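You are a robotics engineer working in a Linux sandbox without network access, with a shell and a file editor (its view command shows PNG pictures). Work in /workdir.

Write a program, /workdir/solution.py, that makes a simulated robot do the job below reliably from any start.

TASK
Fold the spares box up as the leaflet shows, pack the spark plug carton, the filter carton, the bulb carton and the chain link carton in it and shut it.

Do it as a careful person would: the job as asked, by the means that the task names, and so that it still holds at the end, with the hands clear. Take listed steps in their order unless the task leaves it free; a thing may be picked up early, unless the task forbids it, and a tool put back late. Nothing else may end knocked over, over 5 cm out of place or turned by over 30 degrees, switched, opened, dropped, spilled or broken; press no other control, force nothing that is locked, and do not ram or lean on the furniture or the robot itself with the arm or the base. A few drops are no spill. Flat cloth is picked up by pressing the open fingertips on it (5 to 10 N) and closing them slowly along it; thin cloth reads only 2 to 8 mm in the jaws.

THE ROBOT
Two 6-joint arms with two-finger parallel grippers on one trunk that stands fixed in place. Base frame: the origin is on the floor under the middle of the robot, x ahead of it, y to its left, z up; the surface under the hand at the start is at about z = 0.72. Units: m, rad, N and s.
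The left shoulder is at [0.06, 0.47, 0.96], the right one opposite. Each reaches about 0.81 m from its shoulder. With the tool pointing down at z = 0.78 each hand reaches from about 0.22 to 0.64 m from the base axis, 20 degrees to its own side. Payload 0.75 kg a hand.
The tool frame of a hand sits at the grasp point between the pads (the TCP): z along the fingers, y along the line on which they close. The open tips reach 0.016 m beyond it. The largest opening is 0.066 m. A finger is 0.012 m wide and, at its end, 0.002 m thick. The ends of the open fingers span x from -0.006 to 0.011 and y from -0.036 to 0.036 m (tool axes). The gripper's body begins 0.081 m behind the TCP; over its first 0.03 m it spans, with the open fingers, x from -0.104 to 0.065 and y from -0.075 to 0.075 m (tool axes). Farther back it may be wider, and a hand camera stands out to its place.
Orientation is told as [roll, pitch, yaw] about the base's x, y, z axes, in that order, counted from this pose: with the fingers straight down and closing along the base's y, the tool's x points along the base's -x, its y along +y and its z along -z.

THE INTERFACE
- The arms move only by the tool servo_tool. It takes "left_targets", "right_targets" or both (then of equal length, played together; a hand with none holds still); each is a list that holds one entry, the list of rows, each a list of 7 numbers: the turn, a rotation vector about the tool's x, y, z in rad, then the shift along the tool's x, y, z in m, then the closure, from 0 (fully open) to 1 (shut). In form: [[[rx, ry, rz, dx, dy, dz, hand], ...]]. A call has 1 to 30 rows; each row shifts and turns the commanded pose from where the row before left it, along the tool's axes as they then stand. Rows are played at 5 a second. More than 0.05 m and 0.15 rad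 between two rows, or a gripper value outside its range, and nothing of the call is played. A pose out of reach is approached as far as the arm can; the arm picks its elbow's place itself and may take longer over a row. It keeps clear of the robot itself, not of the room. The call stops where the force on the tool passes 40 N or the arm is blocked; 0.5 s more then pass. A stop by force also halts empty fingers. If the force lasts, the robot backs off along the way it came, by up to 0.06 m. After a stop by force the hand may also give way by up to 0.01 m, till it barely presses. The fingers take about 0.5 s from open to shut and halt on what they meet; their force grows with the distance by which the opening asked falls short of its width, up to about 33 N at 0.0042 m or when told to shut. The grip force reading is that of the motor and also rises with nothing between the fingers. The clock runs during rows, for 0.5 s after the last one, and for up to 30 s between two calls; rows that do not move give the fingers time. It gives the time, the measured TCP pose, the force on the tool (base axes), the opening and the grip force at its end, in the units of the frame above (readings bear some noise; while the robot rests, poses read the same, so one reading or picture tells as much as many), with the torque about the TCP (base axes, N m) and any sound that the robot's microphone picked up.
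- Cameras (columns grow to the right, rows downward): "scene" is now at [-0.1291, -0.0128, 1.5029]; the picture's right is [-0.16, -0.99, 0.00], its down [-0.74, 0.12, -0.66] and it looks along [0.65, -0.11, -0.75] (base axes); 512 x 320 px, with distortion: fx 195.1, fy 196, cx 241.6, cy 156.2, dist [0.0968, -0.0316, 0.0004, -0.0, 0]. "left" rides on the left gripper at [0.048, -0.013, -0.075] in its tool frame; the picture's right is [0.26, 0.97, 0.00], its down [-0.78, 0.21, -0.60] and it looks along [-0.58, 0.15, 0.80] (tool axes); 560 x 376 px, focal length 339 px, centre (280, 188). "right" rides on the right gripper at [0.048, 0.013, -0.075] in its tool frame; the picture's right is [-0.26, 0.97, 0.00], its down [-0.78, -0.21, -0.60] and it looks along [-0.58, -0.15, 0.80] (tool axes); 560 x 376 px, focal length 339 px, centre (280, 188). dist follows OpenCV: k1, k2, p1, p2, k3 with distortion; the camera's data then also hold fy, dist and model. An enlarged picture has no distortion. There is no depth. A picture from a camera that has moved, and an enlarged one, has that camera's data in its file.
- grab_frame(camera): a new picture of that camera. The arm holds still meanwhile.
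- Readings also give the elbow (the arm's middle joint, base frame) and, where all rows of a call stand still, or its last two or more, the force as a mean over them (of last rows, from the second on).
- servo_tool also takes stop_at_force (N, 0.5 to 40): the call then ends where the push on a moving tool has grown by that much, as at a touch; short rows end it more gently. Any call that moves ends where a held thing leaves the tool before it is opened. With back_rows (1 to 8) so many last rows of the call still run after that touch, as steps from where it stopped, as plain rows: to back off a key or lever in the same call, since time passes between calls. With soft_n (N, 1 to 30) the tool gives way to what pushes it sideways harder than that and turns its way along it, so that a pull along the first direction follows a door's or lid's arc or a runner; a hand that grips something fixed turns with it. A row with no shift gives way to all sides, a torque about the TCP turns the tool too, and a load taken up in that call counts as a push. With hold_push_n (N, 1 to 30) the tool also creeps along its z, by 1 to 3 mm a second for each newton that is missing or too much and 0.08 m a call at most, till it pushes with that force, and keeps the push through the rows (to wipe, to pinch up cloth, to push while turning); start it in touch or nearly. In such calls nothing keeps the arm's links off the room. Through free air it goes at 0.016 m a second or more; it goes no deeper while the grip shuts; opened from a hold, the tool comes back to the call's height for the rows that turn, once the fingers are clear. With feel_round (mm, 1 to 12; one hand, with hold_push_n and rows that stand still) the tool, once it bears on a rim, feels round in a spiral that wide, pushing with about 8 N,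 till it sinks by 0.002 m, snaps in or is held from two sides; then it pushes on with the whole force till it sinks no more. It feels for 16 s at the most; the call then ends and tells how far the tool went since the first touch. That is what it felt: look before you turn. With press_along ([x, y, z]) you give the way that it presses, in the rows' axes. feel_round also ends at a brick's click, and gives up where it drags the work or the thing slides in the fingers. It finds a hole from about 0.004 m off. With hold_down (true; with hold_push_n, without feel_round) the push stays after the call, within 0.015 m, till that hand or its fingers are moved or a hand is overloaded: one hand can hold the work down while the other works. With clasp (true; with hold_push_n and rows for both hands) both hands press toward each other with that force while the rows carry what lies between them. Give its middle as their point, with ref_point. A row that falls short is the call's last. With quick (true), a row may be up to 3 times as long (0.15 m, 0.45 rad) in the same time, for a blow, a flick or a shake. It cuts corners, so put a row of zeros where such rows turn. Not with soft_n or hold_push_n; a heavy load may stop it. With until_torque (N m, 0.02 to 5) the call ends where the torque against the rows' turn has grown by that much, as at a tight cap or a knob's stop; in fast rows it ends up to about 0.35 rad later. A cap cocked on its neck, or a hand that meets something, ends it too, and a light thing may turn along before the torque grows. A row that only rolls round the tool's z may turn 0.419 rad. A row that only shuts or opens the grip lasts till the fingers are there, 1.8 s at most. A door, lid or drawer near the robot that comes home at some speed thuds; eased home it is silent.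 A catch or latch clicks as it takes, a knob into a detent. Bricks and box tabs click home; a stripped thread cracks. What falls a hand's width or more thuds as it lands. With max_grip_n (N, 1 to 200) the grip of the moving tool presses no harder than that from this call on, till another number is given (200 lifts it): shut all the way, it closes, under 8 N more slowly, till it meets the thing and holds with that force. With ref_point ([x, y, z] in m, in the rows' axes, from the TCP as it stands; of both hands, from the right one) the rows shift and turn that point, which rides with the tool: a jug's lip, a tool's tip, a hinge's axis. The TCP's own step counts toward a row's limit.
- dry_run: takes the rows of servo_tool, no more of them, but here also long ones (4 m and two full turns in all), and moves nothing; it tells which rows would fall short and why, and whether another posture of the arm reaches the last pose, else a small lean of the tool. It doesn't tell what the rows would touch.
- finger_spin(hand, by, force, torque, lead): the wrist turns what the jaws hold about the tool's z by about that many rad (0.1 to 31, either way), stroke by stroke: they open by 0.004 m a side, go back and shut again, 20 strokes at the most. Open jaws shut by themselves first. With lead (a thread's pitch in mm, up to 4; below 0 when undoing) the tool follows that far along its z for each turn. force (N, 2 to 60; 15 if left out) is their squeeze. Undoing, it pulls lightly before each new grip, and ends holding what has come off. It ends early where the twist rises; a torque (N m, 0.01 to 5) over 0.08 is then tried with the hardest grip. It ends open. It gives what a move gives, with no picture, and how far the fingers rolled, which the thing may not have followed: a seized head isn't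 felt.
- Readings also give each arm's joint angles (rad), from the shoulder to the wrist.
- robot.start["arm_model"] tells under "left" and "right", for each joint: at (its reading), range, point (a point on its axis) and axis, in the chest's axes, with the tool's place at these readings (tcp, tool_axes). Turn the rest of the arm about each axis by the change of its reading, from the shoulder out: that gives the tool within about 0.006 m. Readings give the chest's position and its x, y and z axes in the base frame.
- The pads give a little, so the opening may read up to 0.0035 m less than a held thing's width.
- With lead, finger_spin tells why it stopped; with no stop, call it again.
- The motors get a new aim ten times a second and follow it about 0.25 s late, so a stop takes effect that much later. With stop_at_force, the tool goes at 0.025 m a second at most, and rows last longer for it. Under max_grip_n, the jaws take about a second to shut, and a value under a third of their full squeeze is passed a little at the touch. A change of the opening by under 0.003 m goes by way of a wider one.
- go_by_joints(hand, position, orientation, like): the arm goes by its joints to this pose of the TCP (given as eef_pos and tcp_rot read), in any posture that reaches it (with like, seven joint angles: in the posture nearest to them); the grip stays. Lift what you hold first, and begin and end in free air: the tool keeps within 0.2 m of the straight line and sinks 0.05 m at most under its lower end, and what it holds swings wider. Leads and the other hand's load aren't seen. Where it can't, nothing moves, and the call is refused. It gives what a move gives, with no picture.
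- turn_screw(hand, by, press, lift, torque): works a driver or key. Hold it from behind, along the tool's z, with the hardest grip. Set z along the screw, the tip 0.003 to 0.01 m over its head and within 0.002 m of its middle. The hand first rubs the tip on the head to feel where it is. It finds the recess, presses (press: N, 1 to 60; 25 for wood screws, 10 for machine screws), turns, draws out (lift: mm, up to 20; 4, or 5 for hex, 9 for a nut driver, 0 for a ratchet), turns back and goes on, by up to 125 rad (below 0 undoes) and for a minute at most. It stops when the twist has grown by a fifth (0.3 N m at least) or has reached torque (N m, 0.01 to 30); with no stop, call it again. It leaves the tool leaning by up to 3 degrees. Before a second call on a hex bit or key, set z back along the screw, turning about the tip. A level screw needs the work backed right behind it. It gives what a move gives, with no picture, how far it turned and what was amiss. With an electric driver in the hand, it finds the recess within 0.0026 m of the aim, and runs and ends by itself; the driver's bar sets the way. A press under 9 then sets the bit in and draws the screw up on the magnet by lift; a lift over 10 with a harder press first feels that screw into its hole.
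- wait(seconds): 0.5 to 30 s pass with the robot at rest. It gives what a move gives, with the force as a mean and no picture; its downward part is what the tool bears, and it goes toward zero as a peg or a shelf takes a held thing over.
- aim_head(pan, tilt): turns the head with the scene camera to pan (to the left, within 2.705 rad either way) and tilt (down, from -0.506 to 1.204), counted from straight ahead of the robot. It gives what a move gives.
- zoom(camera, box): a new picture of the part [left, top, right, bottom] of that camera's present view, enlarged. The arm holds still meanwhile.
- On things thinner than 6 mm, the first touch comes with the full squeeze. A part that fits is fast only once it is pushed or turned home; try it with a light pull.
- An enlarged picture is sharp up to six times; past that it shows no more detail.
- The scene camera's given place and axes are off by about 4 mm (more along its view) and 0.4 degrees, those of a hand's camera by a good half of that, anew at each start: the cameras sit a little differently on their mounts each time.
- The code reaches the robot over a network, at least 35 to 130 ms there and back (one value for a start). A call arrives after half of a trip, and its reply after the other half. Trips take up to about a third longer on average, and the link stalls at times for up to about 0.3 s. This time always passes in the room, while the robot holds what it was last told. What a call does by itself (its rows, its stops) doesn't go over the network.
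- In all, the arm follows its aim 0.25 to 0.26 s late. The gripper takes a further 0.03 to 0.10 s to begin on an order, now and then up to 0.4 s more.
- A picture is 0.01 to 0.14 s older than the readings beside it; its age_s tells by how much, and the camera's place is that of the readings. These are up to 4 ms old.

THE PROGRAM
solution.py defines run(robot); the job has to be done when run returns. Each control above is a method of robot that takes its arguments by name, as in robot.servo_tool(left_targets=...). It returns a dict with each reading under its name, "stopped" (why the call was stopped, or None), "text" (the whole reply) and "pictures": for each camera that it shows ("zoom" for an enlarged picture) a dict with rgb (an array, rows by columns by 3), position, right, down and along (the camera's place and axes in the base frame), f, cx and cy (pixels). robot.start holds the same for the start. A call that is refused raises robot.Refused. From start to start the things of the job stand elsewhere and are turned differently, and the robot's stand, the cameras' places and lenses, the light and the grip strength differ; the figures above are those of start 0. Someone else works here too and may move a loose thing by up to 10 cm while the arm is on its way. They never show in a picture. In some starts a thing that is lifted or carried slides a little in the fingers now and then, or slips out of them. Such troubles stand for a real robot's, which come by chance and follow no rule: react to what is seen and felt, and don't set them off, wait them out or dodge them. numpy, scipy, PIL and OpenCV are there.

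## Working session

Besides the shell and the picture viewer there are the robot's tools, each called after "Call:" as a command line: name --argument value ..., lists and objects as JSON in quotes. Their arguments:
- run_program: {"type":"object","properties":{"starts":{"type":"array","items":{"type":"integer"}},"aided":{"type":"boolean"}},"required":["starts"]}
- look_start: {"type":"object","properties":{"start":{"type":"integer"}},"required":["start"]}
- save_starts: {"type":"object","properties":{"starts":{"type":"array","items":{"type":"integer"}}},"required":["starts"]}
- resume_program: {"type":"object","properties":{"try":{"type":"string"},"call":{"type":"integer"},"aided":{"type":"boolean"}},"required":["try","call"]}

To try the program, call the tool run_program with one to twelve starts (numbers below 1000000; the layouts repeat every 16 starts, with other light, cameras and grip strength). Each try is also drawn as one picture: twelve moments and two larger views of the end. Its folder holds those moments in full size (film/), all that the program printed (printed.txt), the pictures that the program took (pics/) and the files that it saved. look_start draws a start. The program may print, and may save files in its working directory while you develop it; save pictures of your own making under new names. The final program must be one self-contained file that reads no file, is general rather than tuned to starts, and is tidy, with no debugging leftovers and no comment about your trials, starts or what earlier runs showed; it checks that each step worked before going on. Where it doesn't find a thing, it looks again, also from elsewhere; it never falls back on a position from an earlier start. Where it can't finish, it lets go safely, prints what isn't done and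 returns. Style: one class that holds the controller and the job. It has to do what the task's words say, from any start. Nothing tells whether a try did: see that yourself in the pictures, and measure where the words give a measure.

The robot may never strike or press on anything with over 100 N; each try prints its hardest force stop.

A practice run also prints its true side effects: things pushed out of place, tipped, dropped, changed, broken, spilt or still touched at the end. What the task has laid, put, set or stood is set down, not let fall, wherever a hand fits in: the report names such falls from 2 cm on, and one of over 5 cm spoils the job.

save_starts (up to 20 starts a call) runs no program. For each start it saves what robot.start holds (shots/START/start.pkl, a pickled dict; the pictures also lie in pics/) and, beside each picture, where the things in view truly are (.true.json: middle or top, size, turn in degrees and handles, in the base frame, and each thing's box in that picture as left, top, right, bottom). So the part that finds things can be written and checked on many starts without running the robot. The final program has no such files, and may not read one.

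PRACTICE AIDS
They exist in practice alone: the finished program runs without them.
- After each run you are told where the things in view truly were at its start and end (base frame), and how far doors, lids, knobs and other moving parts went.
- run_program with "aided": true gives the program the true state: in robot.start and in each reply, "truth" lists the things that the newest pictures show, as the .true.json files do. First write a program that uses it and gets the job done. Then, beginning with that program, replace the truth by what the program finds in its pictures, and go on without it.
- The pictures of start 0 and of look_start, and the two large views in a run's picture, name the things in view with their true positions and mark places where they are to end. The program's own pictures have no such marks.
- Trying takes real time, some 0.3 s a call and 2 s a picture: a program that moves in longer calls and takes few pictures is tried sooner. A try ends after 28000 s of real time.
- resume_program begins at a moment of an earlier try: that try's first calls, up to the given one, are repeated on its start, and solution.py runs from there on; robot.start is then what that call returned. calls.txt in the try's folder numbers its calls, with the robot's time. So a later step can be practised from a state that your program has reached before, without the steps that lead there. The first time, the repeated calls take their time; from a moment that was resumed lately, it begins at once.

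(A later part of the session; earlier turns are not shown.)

```bash
cd /workdir && cat src/f_job.py src/g_pack.py
```

```text
    # ---- The job ----

    def angle(self, name):
        return self.estimate[HINGE[name]]

    def front_is_shut(self):
        return self.angle('front') > 80 and self.angle('rim') + self.angle('inner') > 165

    def survey(self):
        """Find everything, and learn from the flat blank where the hands and cameras truly are."""
        for arm in ARMS:
            self.swing(arm, pose(HOME[arm], hand_axes(90)))
        for extra in range(4):
            self.find_blank()
            self.find_room()
            frame, views = box_frame(self.estimate), [self.box_view()]
            for arm, spot in (('left', [0, -70, 0]), ('right', [0, 30, 0])):
                goals = [goal for distance in (200, 280) for goal in self.outlooks(arm, carry(frame, spot), distance, (0, 25))
                         if goal.pose[2, 3] > BENCH_Z + 130]
                for goal in self.spread_out(arm, goals or self.outlooks(arm, carry(frame, spot), 380, (15, 30)), 5 + extra):
                    self.travel(arm, goal)
                    views.append(self.hand_view(arm))
                self.go_home(arm)
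            if self.box_stays() and self.calibrate(views + [self.box_view()]):
                self.find_room()
                return self.find_cartons()
        raise Trouble('the cameras do not agree on where the box is')

    def spread_out(self, arm, goals, count):
        """Some of the goals, with postures as unlike each other as can be."""
        if len(goals) <= count:
            return goals
        q = solve_arm(arm, np.array([goal.pose for goal in goals]))
        chosen = [q[:, 5].argmin()]
        while len(chosen) < count:
            chosen.append(np.linalg.norm((q[:, None] - q[chosen]) * [3, 2, 1, 1, 1.5, 0.6], axis=2).min(1).argmax())
        return [goals[k] for k in sorted(chosen, key=lambda k: q[k, 5])]

    def go_home(self, arm):
        self.travel(arm, Goal(pose(HOME[arm], hand_axes(90))))

    def glance(self, arm, point, distance, like):
        """A hand's picture of a point, from a posture near some joint angles: a list of one view, or of none."""
        goals = self.outlooks(arm, point, distance, (0, 15, 28))
        if not goals:
            return []
        self.travel(arm, min(goals, key=lambda goal: np.linalg.norm(solve_arm(arm, goal.pose) - like)))
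        return [self.hand_view(arm)]

    def seek_carton(self, name):
        """Look along the bench with the hands' cameras for a carton that the scene camera does not show."""
        for arm, spots in (('left', (150, 350, -50)), ('right', (-100, -300, 80))):
            for along in spots:
                views = self.glance(arm, carry(self.bench, [along, 60, 0]), 260, self.aim[arm])
                carton = self.fit_in_box(name, views) or self.fit_carton(name, views, self.bench, BENCH + 60)
                if carton:
                    break
            self.go_home(arm)
            if carton:
                return carton
        raise Trouble(f'the {name} carton is not to be seen')

    def fit_in_box(self, name, views):
        return self.fit_carton(name, views, box_frame(self.estimate), (170, 135), (CARD, CARD + 21))

    def find_cartons(self, box_views=()):
        """Find each carton, in the box or else on the bench."""
        views = [self.scene_view(carry(self.bench, [150, 60, 0]), 900)]
        for name in CARTONS:
            self.cartons[name] = (self.fit_in_box(name, box_views) or self.fit_carton(name, views, self.bench, BENCH + 60)
                                  or self.seek_carton(name))

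    def look(self, focus=(0, 0, 20), other=None, doubtful=()):
        """Measure the box with the scene camera and the right hand's; from elsewhere too if it is not seen well."""
        used = []

        def merit(goal):
            turned = np.abs(solve_arm('right', goal.pose) - self.aim['right']).max()
            unlike = min([np.linalg.norm((goal.pose - earlier)[:3, 3]) for earlier in used], default=0)
            return min(unit(goal.pose[:2, 3] - point[:2]) @ beyond, 0.4) - 0.15 * turned + unlike / 100

        for _ in range(4):
            point = carry(box_frame(self.estimate), focus)
            beyond = unit(point[:2] - 1000 * np.array(self.scene['position'][:2]))
            goals = self.outlooks('right', point, 280, (0, 12)) or self.outlooks('right', point, 330, (15, 30))
            goal = max(goals, key=merit, default=Goal(pose(HOME['right'], hand_axes(90))))
            self.travel('right', goal)
            used.append(goal.pose)
            views, guess = [self.box_view(focus), self.hand_view('right')], self.estimate
            if self.measure(views, guess if other is None else other, doubtful) < GOOD_FIT:
                self.estimate = np.r_[self.estimate[PLACE], guess[3:]]
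                doubtful = [name for name in FOLDS if name in doubtful or not (name in SHUT_FRONT and self.front_is_shut())]
            elif np.linalg.norm(carry(box_frame(self.estimate), focus) - point) < 60:
                return views
        raise Trouble('the box is not to be seen well')

    def perform(self, strokes):
        """Do strokes on the box. Returns whether all went as planned; if not, the hands have let go."""
        frame, flips = box_frame(self.estimate), {}
        for arm, goals in by_arm(strokes).items():
            flips[arm] = self.ease(arm, goals, frame[None], self.inside())[0].argmax()
            if not self.travel(arm, placed(frame, goals, flips[arm])[0]):
                self.rise(arm)
                return False
        if not self.box_stays():
            return False
        for stroke in strokes:
            arm = stroke.arm
            good = self.go(arm, *placed(frame, stroke.goals, flips[arm]), speed=stroke.speed, rest=stroke.rest)
            if stroke.retreat and (not good or (self.tip(arm) - self.goal[arm].pose)[2, 3] > 10):
                self.go(arm, *placed(frame, stroke.retreat, flips[arm]), speed=80)
                good = False
            if not good or stroke.width and not stroke.width[0] < self.opening(arm) < stroke.width[1]:
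                for arm in flips:
                    self.rise(arm)
                return False
            time.sleep(stroke.hold)
        return True

    def work(self, strokes, expected, focus=(0, 0, 20), doubtful=()):
        """Do strokes that should leave the box as expected, and see what they did."""
        before = self.estimate
        done = self.perform(strokes)
        inside = self.inside()
        self.estimate, other = (expected, before) if done else (before, expected)
        if 'left' in by_arm(strokes):
            self.go_home('left')
        self.look(focus, other, doubtful)
        shift = box_frame(self.estimate) @ np.linalg.inv(box_frame(before))
        for name in inside:
            self.cartons[name] = self.cartons[name]._replace(frame=shift @ self.cartons[name].frame)

    def make_room(self, stages):
        """Move the box to where the next of the coming tasks can be done."""
        flat = max(self.angle(('side', side)) for side in (1, -1)) <= 55
        for target in self.stations(stages, np.zeros(1) if flat else np.arange(-180, 180, 9.0))[:400]:
            strokes = self.haul(target)
            if strokes:
                return self.work(strokes, np.r_[target, self.estimate[3:]])
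        raise Trouble(f'there is no room to {stages[0][0].name}')

    def far_side_first(self):
        return sorted((1, -1), key=lambda side: -side * cos(self.estimate[2]))

    def side_tasks(self, side):
        name = ('side', side)
        angle, tries = self.angle(name), self.tries[name]
        if angle < 15:
            strokes = self.pry_side(side, (44, 45.5, 43, 48)[tries % 4])
            yield [Task('raise a side', [strokes], {name: 23}, (70 * side, 0, 10), [(140 * side, 86, 0)])]
        if angle < 75 - tries and max(self.angle((ear, side)) for ear in EARS) < 30:
            yield [Task('fold up a side', [self.bend_flap(name, max(angle, 20), 138, 0)], {name: 81}, (50 * side, 0, 20))]

    def tray_tasks(self):
        angle, sides = self.angle, self.far_side_first()
        for side in sorted(sides, key=lambda side: angle(('side', side)) < 15):
            yield from self.side_tasks(side)
        yield [Task('fold in an ear', [self.fold_ear(side, end)], {(ear, side): 85}, (40 * side, 35 * end, 20), [(110 * side, 80 * end, 0)])
               for side in sides for ear, end in EARS.items() if angle((ear, side)) < 68]
        front, walls = angle('front'), {side: angle(('side', side)) if angle(('back ear', side)) > 30 else 78 for side in sides}
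        if front < 30:
            ways = [self.crease_front(side, wall, max(angle(('back ear', side)), 68)) for side, wall in walls.items()
                    if wall >= min(70, max(walls.values()))]
            front = 46
            yield [Task('raise the front wall', ways, {'front': front}, (0, -70, 30), [(0, -170, 0)], True)]
        yield [Task('fold the inner wall over', [self.roll_front(front, angle('rim') + angle('inner'))], SHUT_FRONT, (0, -50, 30))]

    def lid_tasks(self):
        angle, back = self.angle, self.angle('back')
        presses = self.tries['press the tabs home']
        if self.front_is_shut() and self.clicks < 2 and presses < 3:
            yield [Task('press the tabs home', [self.press_tabs(26 + 6 * presses)], {}, (0, 0, 20))]
        if back < 5 and min(angle(name) for name in (('wing', 1), ('wing', -1), 'tuck')) < 15:
            back = 11
            strokes = self.crease_back(42 + 3 * self.tries['back'], 7)
            yield [Task('crease the back wall', [strokes], {'back': back}, (0, 110, 10), LID_RESTS)]
        for side in self.far_side_first():
            name, focus = ('wing', side), (40 * side, 160, 20)
            if angle(name) < 55:
                yield [Task('raise a wing', [self.bend_flap(name, angle(name), 122, back)], {name: 71}, focus, LID_RESTS)]
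            if angle(name) < (90 if back < 28 else 84) - self.tries[name]:
                strokes = self.flatten_wing(name, back, min(32 + 2 * self.tries[name], 40))
                yield [Task('fold in a wing', [strokes], {name: 96}, focus, LID_RESTS)]
        if angle('tuck') < 58:
            strokes = self.bend_flap('tuck', angle('tuck'), 114 + 3 * self.tries['tuck'], back)
            yield [Task('fold up the tuck', [strokes], {'tuck': 66}, (0, 200, 20), LID_RESTS)]
        if back < 28:
            yield [Task('raise the back wall', [self.crease_back(88, 5)], {'back': 37, 'lid': 3}, (0, 90, 50), LID_RESTS, True)]

    def folding_tasks(self):
        """What is left of the folding, as stages in the leaflet's order; within a stage the order is free."""
        return [stage for stage in [*([] if self.front_is_shut() else self.tray_tasks()), *self.lid_tasks()] if stage]

    @staticmethod
    def packing_tasks(names):
        """These stand for the packing when room is sought: the left hand must reach each carton's place."""
        return [Task(f'pack the {name} carton',
                     [[Stroke([touch(np.array([*CARTONS[name][2], 13]), hand_axes(0, -90, lean), 36)], arm='left')]
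                      for lean in (15, 25)], {}, (0, 0, 20)) for name in names]

    def shutting_task(self):
        slope = min(self.angle('back') + 0.7 * self.angle('lid'), 55) if self.angle('back') >= 28 else 42
        return Task('shut the lid', [self.shut_lid(slope, max(self.angle('tuck'), 58))],
                    {'back': 89, 'lid': 90, 'tuck': 89}, (0, 0, 50))

    def attempt(self, stages):
        """Do a task of the first stage if there is room for one here, else move the box."""
        here = self.estimate[None, PLACE]
        tasks = [task for task in stages[0] if self.room_for(task, here)[0] > 0]
        if not tasks:
            return self.make_room(stages)
        task = min(tasks, key=lambda task: self.room_for(task, here)[0])
        strokes = max(task.ways, key=lambda way: self.ease_of(way, here)[0])
        self.tries.update([task.name, *task.outcome])
        self.work(strokes, folded(self.estimate, task.outcome), task.focus, task.outcome)

    def fold_box(self):
        for _ in range(50):
            stages = self.folding_tasks()
            if not stages:
                return
            self.attempt(stages + [self.packing_tasks(CARTONS), [self.shutting_task()]])
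        raise Trouble(f'could not {stages[0][0].name}')

    def is_packed(self, name):
        """Whether a carton lies flat in the box, clear of the wings, the tuck and the places still to be filled."""
        carton, frame = self.cartons[name], box_frame(self.estimate)
        outline = seen_from(frame, carry(carton.frame, carton.size * grid(*[np.linspace(-0.5, 0.5, 7)] * 2, [1])))
        if block_gap(outline, [-73, -46, 0], [73, 68, 37]).max() > 0:
            return False
        return all(block_gap(outline[:, :2] - slot, -half, half).min() > 2 for other, (size, _, slot) in CARTONS.items()
                   for half in [np.array(size[1::-1]) / 2] if other not in self.inside())

    def finger_room(self, arm, name, goals):
        """How much room a hand has for goals at a carton, as they are and flipped."""
        rooms = self.ease(arm, goals, np.eye(4)[None], CARTONS)[0]
        for flip in np.flatnonzero(rooms > 0):
            cloud = hand_cloud(placed(np.eye(4), goals, flip)[-1])
            x, y, z = seen_from(box_frame(self.estimate), cloud).T
            outside = np.maximum(np.abs(x) - 86.6, np.abs(y) - 67.5)
            walls = np.maximum(outside * np.sign(outside[0]) - 2, z - 51)
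            rooms[flip] = min(rooms[flip], 9 + 3 * min(walls.min(), self.clearance(cloud, [name]), z.min() + 1))
        return rooms

    def carrying(self, name, arms=ARMS):
        """The best arm and goals for taking a carton and for putting it in its place, and its width in the jaws."""
        carton, best = self.cartons[name], (-np.inf, None)
        slot = box_frame(self.estimate) @ shifted(*CARTONS[name][2], CARD + 0.5)

        def down_to(tip, opening):
            return [Goal(shifted(0, 0, 72) @ tip, opening), Goal(tip, opening)]

        for arm, crosswise, pitch, share in product(arms, (0, 1), (-32, -25, -15, 0, 15, 25, 32), (-1, 0, 1)):
            length, width = carton.size[[crosswise, 1 - crosswise]]
            if width > 46:
                continue
            point = [share * min(length / 2 - 10, 22), 0, max(carton.size[2] - 11, 8)]
            frame = carton.frame @ pose([0, 0, 0], about([0, 0, 1], 90 * crosswise))
            takes = [(down_to(frame @ pose(point, about([1, 0, 0], roll) @ hand_axes(90, 0, pitch)), width + slack),
                      0.5 * abs(roll) + 0.2 * (20 - slack)) for roll in (0, -11, 11, -22, 22) for slack in (20, 10)]
            puts = [(down_to(slot @ pose([aside, 0, 0], about([0, 0, 1], yaw)) @ pose(point, hand_axes(90, 0, pitch)), width + 6),
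                     abs(aside)) for yaw in (90, -90) for aside in (0, -3, 3)]
            for flip, ends in enumerate(zip(*[self.easiest(arm, name, options) for options in (takes, puts)])):
                merit = sum(end[0] for end in ends) - 0.1 * abs(pitch) - 3 * abs(share) - 2 * crosswise
                if merit > best[0]:
                    best = merit, (arm, *[placed(np.eye(4), end[1], flip) for end in ends], width)
        return best[1]

    def easiest(self, arm, name, options):
        """Of options, each of goals and a cost: the best one's merit and goals, as they are and flipped."""
        rooms = np.array([self.finger_room(arm, name, goals) for goals, _ in options])
        merits = np.where(rooms > 0, np.minimum(rooms, 20) - [[cost] for _, cost in options], -np.inf)
        return [(merit.max(), options[merit.argmax()][0]) for merit in merits.T]

    def close_look(self, arm, name):
        """Find a carton again with the hand that is to take it, and return the way to carry it, if there is one."""
        for _ in range(3):
            way, before = self.carrying(name, [arm]), self.cartons[name].frame
            base = before[2, 3] - BENCH_Z
            views = self.glance(arm, carry(before, [0, 0, 15]), 125, solve_arm(arm, way[1][0].pose)) if way else []
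            if way and not views and self.travel(arm, Goal(way[1][0].pose)):
                views = [self.hand_view(arm)]
            carton = self.fit_carton(name, views, before, (300, 300), {min(base, CARD), base})
            if not carton:
                return None
            self.cartons[name] = carton
            if np.linalg.norm((carton.frame - before)[:3, 3]) < 12:
                break
        return self.carrying(name, [arm])

    def fetch(self, arm, name):
        """Take a carton and set it in the box; if the box is no longer there, set it back."""
        way = self.close_look(arm, name)
        if not way:
            return
        _, take, put, width = way

        def bring(move, goal, **options):
            return move(arm, goal._replace(opening=0), **options) and abs(self.opening(arm) - width) < 6

        if not (self.travel(arm, take[0]) and self.go(arm, take[1], speed=90) and bring(self.go, take[1], rest=4)):
            self.rise(arm, max(width, self.opening(arm)) + 8)
            return
        if not (bring(self.go, take[0], speed=90) and bring(self.travel, put[0]) and self.box_stays()):
            put = take
        if self.opening(arm) > 10 and (put is not take or bring(self.travel, put[0])):
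            bring(self.go, put[1], speed=70, rest=1)
        self.go(arm, self.goal[arm]._replace(opening=put[1].opening), rest=2)
        self.go(arm, put[0], speed=90)

    def pack(self):
        """Go on until a look shows all cartons lying in the box, and the box stands where it can be shut."""
        for _ in range(18):
            self.go_home('left')
            views = self.look()
            self.go_home('right')
            self.find_cartons(views)
            left_out = [name for name in CARTONS if not self.is_packed(name)]
            if not left_out and self.room_for(self.shutting_task(), self.estimate[None, PLACE])[0] > 0:
                return
            left_out.sort(key=lambda name: (self.tries[name], np.linalg.norm(self.cartons[name].frame[:2, 3] - self.estimate[:2])))
            for name in left_out:
                way = self.carrying(name)
                if way:
                    self.tries[name] += 1
                    self.fetch(way[0], name)
                    break
            else:
                self.make_room([stage for stage in (self.packing_tasks(left_out), [self.shutting_task()]) if stage])
        raise Trouble(f'not in the box: {", ".join(left_out)}' if left_out else 'there is no room to shut the lid')

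    def is_shut(self):
        """Whether the lid lies level and hides the cartons. Its print is as red as the bulb's carton."""
        views = [self.box_view(), self.hand_view('right')]
        return (self.angle('back') > 82 and self.angle('back') + self.angle('lid') > 175
                and not any(self.fit_in_box(name, views) for name in CARTONS if name != 'bulb'))

    def shut(self):
        for _ in range(6):
            self.attempt([[self.shutting_task()]])
            if self.is_shut():
                return
        raise Trouble('the lid does not stay shut')

    def run(self):
        steps = [('finding the things', self.survey), ('folding the box', self.fold_box),
                 ('packing the cartons', self.pack), ('shutting the box', self.shut)]
        try:
            while steps:
                steps[0][1]()
                del steps[0]
            print('The box is folded, packed and shut.')
        except (Trouble, self.robot.Refused) as trouble:
            print(f'Not done: {", ".join(name for name, _ in steps)} ({trouble}).')
        for arm in ARMS:
            with suppress(self.robot.Refused):
                if self.tip(arm)[2, 3] < BENCH_Z + 100:
                    self.rise(arm)
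                self.go_home(arm)
```

```bash
cd /workdir && cat src/dev.py; cat tools/lg.sh; cat tools/build.sh; cat src/exp.py
```

```text
import pickle,traceback
np.set_printoptions(precision=1, suppress=True, linewidth=200)
SN={1:'right ',-1:'left '}
TN={n:'spares box '+({'front':'front wall','rim':'wall top','inner':'inner wall','back':'back wall','lid':'lid','tuck':'lid flap'}[n] if isinstance(n,str) else SN[n[1]]+n[0].replace('wing','lid wing')) for n in HINGE}
def short(n): return n[:3] if isinstance(n,str) else ''.join(w[0] for w in n[0].split())+'+-'[n[1]<0]
class Spy:
    def __init__(s, robot): s.r=robot; s.start=robot.start; s.Refused=robot.Refused; s.truth={}; s.new={}; s.when={}; s.n=0; s.note(robot.start)
    def note(s,r):
        if r.get('pictures'): s.new={t['name']:t for t in r.get('truth',[])}; s.truth.update(s.new); s.when.update(dict.fromkeys(s.new,s.n))
    def __getattr__(s,k):
        def f(**a):
            r=getattr(s.r,k)(**a); s.n+=1; s.note(r); return r
        return f
class Dev(BoxPacker):
    MAXFAIL=7; pries=0; TRUE=False; PEEK=('shut the lid',); loud=False
    def __init__(s, robot):
        s.calls=[]; s.views=[]; s.looks=[]; s.marks={}; s.tag=''; s.mock=type(robot).__name__=='Mock'; s.lines=[]; s.ws=[]; s.fails=[]
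        super().__init__(Spy(robot))
    def say(s,*a,show=False):
        l='%d t%.0f '%(s.robot.n,s.reply['t'])+' '.join(map(str,a)); s.lines.append(l)
        if show or s.mock: print(l)
    def servo(s,arm,rows):
        super().servo(arm,rows); r=s.reply
        s.calls.append(dict(tag=s.tag,n=s.robot.n,arms=[arm],r={k:v for k,v in r.items() if k not in('pictures','truth')},sent=dict(s.sent),aim=dict(s.aim),trend=dict(s.trend),goal={k:tuple(g) for k,g in s.goal.items()}))
        snd=[l for l in r['text'].split('\n') if 'heard' in l]
        if snd: s.say('   SOUND',snd,show='click' not in snd[0])
        if r['stopped']: s.say('   STOP',r['stopped'][11:60])
    def go(s,arm,*g,**k):
        n=s.robot.n; ok=super().go(arm,*g,**k)
        if n==s.robot.n: s.say('UNREACHABLE Error',s.tag,arm,g[-1].pose[:3,3],k,show=True)
        if k.get('rest',0)>=3 or k.get('speed')==60: s.ws.append(round(s.opening(arm),1))
        if s.loud and not s.mock: s.show(arm)
        if s.tag in s.PEEK and k.get('speed')!=240 and not s.mock:
            s.scene_view(carry(box_frame(s.estimate),[0,0,50]),380); t=s.true(s.robot.n); s.say('   peek',seen_from(box_frame(s.estimate),np.r_[t[:2],0])[:2],s.angles(np.where(abs(t-s.estimate[:17])>2.5,t,0)))
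        return ok
    def show(s,a):
        B=box_frame(s.estimate)[:3,:3]; g=s.goal[a]; T=s.tip(a)
        s.say('   ',a[0],'err',B.T@(T-g.pose)[:3,3],'rot',np.degrees(B.T@g.pose[:3,:3]@step_between(g.pose,T)[0]),'F',B.T@s.reply[a+'_ft_force'],'w %.1f g %.0f'%(s.opening(a),s.reply[a+'_gripper_force']))
    def view(s,camera,picture):
        v=super().view(camera,picture)
        s.views.append(dict(tag=s.tag,n=s.robot.n,view=tuple(v._replace(rgb=v.rgb.astype('uint8'))),truth=s.robot.new,est=s.estimate.copy(),w={a:s.opening(a) for a in ARMS})); return v
    def true(s,since):
        e=np.full(17,np.nan); T={k:t for k,t in s.robot.truth.items() if s.robot.when[k]>=since}; b=T.get('spares box')
        if b: e[:3]=np.r_[1000*np.array(b['centre'][:2]),b['yaw']]+getattr(s,'t0',0); e[2]=(e[2]-s.estimate[2]+180)%360-180+s.estimate[2]
        for n,i in HINGE.items(): e[i]=T.get(TN[n],{'now':np.nan})['now']
        return e
    def angles(s,e): return ' '.join('%s%.0f'%(short(n),e[i]) for n,i in HINGE.items() if abs(e[i])>.5)
    def match_blank(s,*a):
        r=super().match_blank(*a)
        if a[2]>100: s.say('blank %.2f'%r[0],r[1])
        return r
    def calibrate(s,V):
        if s.mock: return True
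        ok=super().calibrate(V); s.t0=0; s.t0=np.nan_to_num(s.estimate[:3]-s.true(0)[:3])
        s.say('cal',ok,s.t0,'%.2f %.2f'%(np.percentile(s.misfits,75),max(s.misfits)),show=True); return ok
    def pack(s):
        s.say('folded, clicks',s.clicks,show=True); s.tag='pack'; super().pack()
    def measure(s,views,other,hinges):
        if s.mock: s.say(s.tag,s.estimate[:3]); return 999
        prior=s.estimate.copy(); t=s.true(s.robot.n-len(views)+1); q=super().measure(views,other,hinges)
        s.looks.append(dict(tag=s.tag,n=s.robot.n,views=list(range(len(s.views)-len(views),len(s.views))),prior=prior,other=other,true=t,hinges=list(hinges),got=s.estimate.copy()))
        d=np.nan_to_num(s.estimate[:17]-t); d[5]+=d[4]; d[4]=0; e=np.where(np.isnan(t),s.estimate[:17],t); gross=abs(d[:3]).max()>7 or abs(d[3:]).max()>20 and e[7]<80
        s.say(s.tag,s.ws,e[:3].round(),'moved',(e-prior[:17])[:3].round(),s.angles(np.where(abs(e-getattr(s,'last',e*0)[:17])>2.5,e,0)),'| q%.0f'%q,d[:3].round(),s.angles(np.where(abs(d)>5,d,0)),show=gross); s.ws=[]; s.last=e
        if s.TRUE and gross: s.estimate[:17]=e
        s.mark(); return q
    def box_stays(s):
        ok=super().box_stays()
        if not ok: s.say('BOX MOVED',s.true(s.robot.n)[:3]-s.estimate[:3],show=True)
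        return ok
    def attempt(s,stages):
        s.tag=stages[0][0].name
        if max(s.tries.values(),default=0)>13: raise Trouble('dev loop')
        return super().attempt(stages)
    def make_room(s,stages):
        s.tag='move'; return super().make_room(stages)
    def perform(s,strokes):
        if s.tag=='raise a side' and s.pries<4 and not s.mock:
            s.pries+=1; ok=super().perform(strokes[:-2]); s.say('TEST PRY',strokes[0].goals[0].opening,ok,s.ws)
            if ok: s.rise('right',45)
            return False
        ok=super().perform(strokes)
        if not ok:
            s.say('FAILED',s.tag,s.ws,show=s.tag!='raise a side'); s.fails.append(s.tag)
            if s.fails.count(s.tag)>=s.MAXFAIL: s.look(); raise Trouble('dev stop')
        return ok
    def fetch(s,arm,name):
        s.tag=name; s.mark(); s.fails.append(name)
        if s.fails.count(name)>s.MAXFAIL: raise Trouble('dev stop')
        return super().fetch(arm,name)
    def fit_carton(s,name,*a):
        c=super().fit_carton(name,*a); t=s.robot.truth.get(name+' carton')
        if c and t and s.robot.when[name+' carton']>=s.robot.n-2:
            e=carry(c.frame,[0,0,c.size[2]/2])-1000*np.array(t['centre'])-np.r_[s.t0[:2],0]; y=(bearing(c.frame[:,0])-t['yaw']+90)%180-90
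            if abs(e).max()>9 or abs(y)>12 or name==s.tag: s.say('   ',name,'err',e,'%.0f'%y,c.size,'in box',seen_from(box_frame(s.estimate),c.frame[:3,3]))
        return c
    def mark(s):
        d={k:v for k,v in vars(s).items() if k not in('robot','reply','calls','views','marks','looks','lines','mock','fails','PEEK','loud','MAXFAIL','TRUE')}; d['goal']={k:tuple(g) for k,g in s.goal.items()}; d['cartons']={k:tuple(g) for k,g in s.cartons.items()}
        d['scene']=dict(s.scene,rgb=np.zeros((320,512,0))); s.marks[s.robot.n]=pickle.dumps((d,s.robot.truth,s.robot.when,s.robot.n,{k:v for k,v in s.reply.items() if k not in('pictures','truth')}))
    def restore(s,b):
        d,s.robot.truth,s.robot.when,s.robot.n,s.reply=pickle.loads(b); d['goal']={k:Goal(*g) for k,g in d['goal'].items()}; d['cartons']={k:Carton(*g) for k,g in d['cartons'].items()}; [d.pop(k,0) for k in ('PEEK','loud')]; vars(s).update(d)
    def save(s):
        pickle.dump(dict(marks=s.marks,calls=s.calls,views=s.views,looks=s.looks,est=s.estimate),open('log.pkl','wb')); open('log.txt','w').write('\n'.join(s.lines)+'\n')
def run(robot):
    x=Dev(robot)
    if STATE: x.restore(__import__('base64').b64decode(STATE))
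    try: experiment(x)
    except Trouble as e: x.say('Trouble',e,show=True)
    except Exception: x.say(traceback.format_exc()[-700:],show=True)
    finally: x.save()
#!/bin/bash
# lg.sh RUN_startN FROM TO : log lines by call number
awk -v a=${2:-0} -v b=${3:-9999} '$1>=a && $1<=b' /workdir/runs/$1*/log.txt | sed -E 's/ t[0-9]+ / /; s/\. / /g; s/\.\]/]/g; s/\[ +/[/g; s/ +/ /g; s/ moved \[-?[01] -?[01] -?[01]\]//; s/fold (up|in) (a|an|the) //; s/-0( |\])/0\1/g' | cut -c1-${4:-150}
#!/bin/bash
cd /workdir; cat src/[a-h]_*.py > src/lib.py
cat src/lib.py src/state.py src/dev.py ${1:-src/exp.py} > solution.py
def experiment(x):
    if STATE: x.survey=int
    x.run()
```

```bash
cd /workdir
tools/lg.sh 061_start35 300 600 170 | head -60; echo; tools/lg.sh 061_start46 337 500 170 | head -50
```

```text
307 raise the back wall [8.4] [315 -81 191] bac37 | q834 [0 1 -1] be-8
307 folded, clicks 2
311 pack [] [315 -81 191] | q914 [-1 0 0] 
315 chain link err [-1.7 -3.4 0 ] 1 [40 30 18] in box [-52.3 -115.5 0 ]
329 chain link [29.0] [315 -81 191] | q750 [0 1 -1] 
332 chain link err [-2.2 -1.3 -0.2] -4 [40 30 18] in box [5.4 -22.2 2.8]
334 spark plug err [-0.9 0.1 0 ] 1 [85 24 22] in box [-126.5 -82.4 0 ]
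348 spark plug [23.1] [315 -81 191] | q751 [0 0 -1] 
351 spark plug err [0.5 -0.5 -0.2] 0 [85 24 22] in box [46.6 4.6 2.8]
354 bulb err [-4.7 0.5 0 ] 0 [45 28 20] in box [-199.6 -253.3 0 ]
365 bulb [0.0] [315 -81 191] | q750 [0 0 -1] 
368 bulb err [-3.1 -0.6 0 ] 3 [45 28 20] in box [-145.8 -183.8 0 ]
370 filter err [-3.3 4.2 0 ] 1 [60 32 22] in box [-291.5 -208.8 0 ]
380 filter [0.0] [315 -81 191] | q757 [0 0 -1] 
383 filter err [-2.3 2.1 0 ] 0 [60 32 22] in box [-292.1 -206.5 0 ]
386 bulb err [-2.7 -0.5 0 ] 2 [45 28 20] in box [-146.1 -183.8 0 ]
397 bulb [0.0] [315 -81 191] | q742 [0 1 -1] 
400 bulb err [-3.1 -0.6 0 ] 3 [45 28 20] in box [-145.7 -183.4 0 ]
402 filter err [-2.8 5.6 0 ] 0 [60 32 22] in box [-292.1 -209.6 0 ]
412 filter [0.0] [315 -81 191] | q733 [0 0 -1] 
415 filter err [-2.2 2.1 0 ] 0 [60 32 22] in box [-292.1 -206.5 0 ]
418 bulb err [-3.4 -0.6 0 ] 1 [45 28 20] in box [-145.5 -183.9 0 ]
429 bulb [0.0] [315 -81 191] | q744 [0 1 -1] 
432 bulb err [-3.1 -0.6 0 ] 3 [45 28 20] in box [-144.1 -184.1 0 ]
434 filter err [-3.3 3.2 0 ] 0 [60 32 22] in box [-289.5 -208.7 0 ]
444 filter [0.0] [315 -81 191] | q742 [0 1 -1] 
447 filter err [-2.6 2.2 0 ] 0 [60 32 22] in box [-291.3 -206.3 0 ]
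450 bulb err [-3.5 -0.8 0 ] 1 [45 28 20] in box [-144.9 -183.3 0 ]
461 bulb [0.0] [315 -81 191] | q734 [0 0 -1] 
464 bulb err [-3.1 -0.6 0 ] 3 [45 28 20] in box [-145.4 -183.9 0 ]
466 filter err [-3.7 4.7 0 ] 1 [60 32 22] in box [-290.7 -209.4 0 ]
476 filter [0.0] [315 -81 191] | q754 [0 1 -1] 
479 filter err [-2.2 1.8 0 ] 0 [60 32 22] in box [-292 -205.8 0 ]
482 bulb err [-2.9 -0.8 0 ] 1 [45 28 20] in box [-145.9 -183.1 0 ]
493 bulb [0.0] [315 -81 191] | q712 [0 0 -1] 
496 bulb err [-3.2 -0.8 0 ] 3 [45 28 20] in box [-145.6 -183.6 0 ]
498 filter err [-2.8 5.2 0 ] 1 [60 32 22] in box [-292.2 -209.6 0 ]
508 filter [0.0] [315 -81 191] | q743 [0 0 -1] 
511 filter err [-2.2 1.9 0 ] 0 [60 32 22] in box [-292.1 -206.2 0 ]
514 bulb err [-3.2 0.4 0 ] 2 [45 28 20] in box [-145.9 -184.8 0 ]
525 bulb [0.0] [315 -81 191] | q756 [0 0 -1] 
528 bulb err [-3.1 -0.6 0 ] 3 [45 28 20] in box [-145.8 -183.8 0 ]
530 filter err [-3 5 0] 1 [60 32 22] in box [-291.9 -209.5 0 ]
540 filter [0.0] [315 -81 191] | q740 [0 0 -1] 
543 filter err [-2.5 2.1 0 ] 0 [60 32 22] in box [-291.9 -206.5 0 ]
546 bulb err [-3.2 -0.6 0 ] 1 [45 28 20] in box [-145.7 -183.8 0 ]
557 bulb [0.0] [315 -81 191] | q747 [0 0 -1] 
560 bulb err [-3.1 -0.6 0 ] 3 [45 28 20] in box [-145.8 -183.8 0 ]
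562 filter err [-3.6 4.4 0 ] 1 [60 32 22] in box [-291.2 -208.9 0 ]
572 filter [0.0] [315 -81 191] | q743 [0 1 -1] 
575 filter err [-2.2 1.9 0 ] 0 [60 32 22] in box [-291.6 -205.9 0 ]

337 raise the back wall [8.5] [358 -41 185] bac38 | q789 [0 1 0] 
337 folded, clicks 2
342 pack [] [358 -41 185] | q762 [1 1 0] 
346 spark plug err [-1.3 -0.7 0 ] 0 [85 24 22] in box [-155.4 -133.1 0 ]
360 spark plug [23.0] [358 -41 185] | q710 [0 1 0] 
363 spark plug err [0.8 -0.1 -0.2] 1 [85 24 22] in box [50.5 8.8 2.8]
365 bulb err [1.4 0.4 0 ] 0 [45 28 20] in box [-247.6 -153.9 0 ]
379 bulb [26.2] [358 -41 185] | q722 [0 1 0] 
382 bulb err [-1.5 -1 -0.2] -2 [45 28 20] in box [7 33.1 2.8]
385 chain link err [-0.2 -0.5 0 ] 0 [40 30 18] in box [-306.2 -182.4 0 ]
397 chain link [0.0] [358 -41 185] | q726 [0 1 0] 
400 chain link err [-1.3 0.2 0 ] 13 [40 30 18] in box [-375.3 -221.4 0 ]
402 filter err [1.6 -4.8 0 ] 1 [60 32 22] in box [-311.2 -286 0 ]
416 filter [32.9] [358 -41 185] | q722 [0 1 0] 
419 filter err [1.9 -1.3 -0.2] 0 [60 32 22] in box [-42.9 0.3 2.8]
421 chain link err [2.1 -0.3 0 ] 1 [40 30 18] in box [-378.6 -220.5 0 ]
426 chain link [] [358 -41 185] | q731 [0 1 0] 
429 chain link err [-1.1 0.6 0 ] 12 [40 30 18] in box [-375.5 -221.4 0 ]
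431 chain link err [3.4 -0.6 0 ] 2 [40 30 18] in box [-379.9 -219.7 0 ]
436 chain link [] [358 -41 185] | q704 [1 0 0] 
439 chain link err [-1.3 0.3 0 ] 13 [40 30 18] in box [-374.9 -221.9 0 ]
441 chain link err [1.3 -1.8 0 ] 2 [40 30 18] in box [-377.3 -219.6 0 ]
446 chain link [] [358 -41 185] | q721 [0 1 0] 
449 chain link err [-1 0.7 0 ] 12 [40 30 18] in box [-375.6 -221.8 0 ]
451 chain link err [1.7 -0.6 0 ] 0 [40 30 18] in box [-378.2 -220.3 0 ]
456 chain link [] [358 -41 185] | q727 [1 1 0] 
459 chain link err [-1.2 0.4 0 ] 13 [40 30 18] in box [-375 -221.6 0 ]
461 chain link err [1.7 -0.8 0 ] 1 [40 30 18] in box [-377.8 -220.1 0 ]
466 chain link [] [358 -41 185] | q724 [0 0 0] 
469 chain link err [-1.3 0.3 0 ] 13 [40 30 18] in box [-375.3 -221.9 0 ]
471 chain link err [1.9 -1 0 ] 2 [40 30 18] in box [-378.4 -220.3 0 ]
476 chain link [] [358 -41 185] | q723 [1 1 0] 
479 chain link err [-1.2 0.4 0 ] 13 [40 30 18] in box [-374.1 -223.2 0 ]
```

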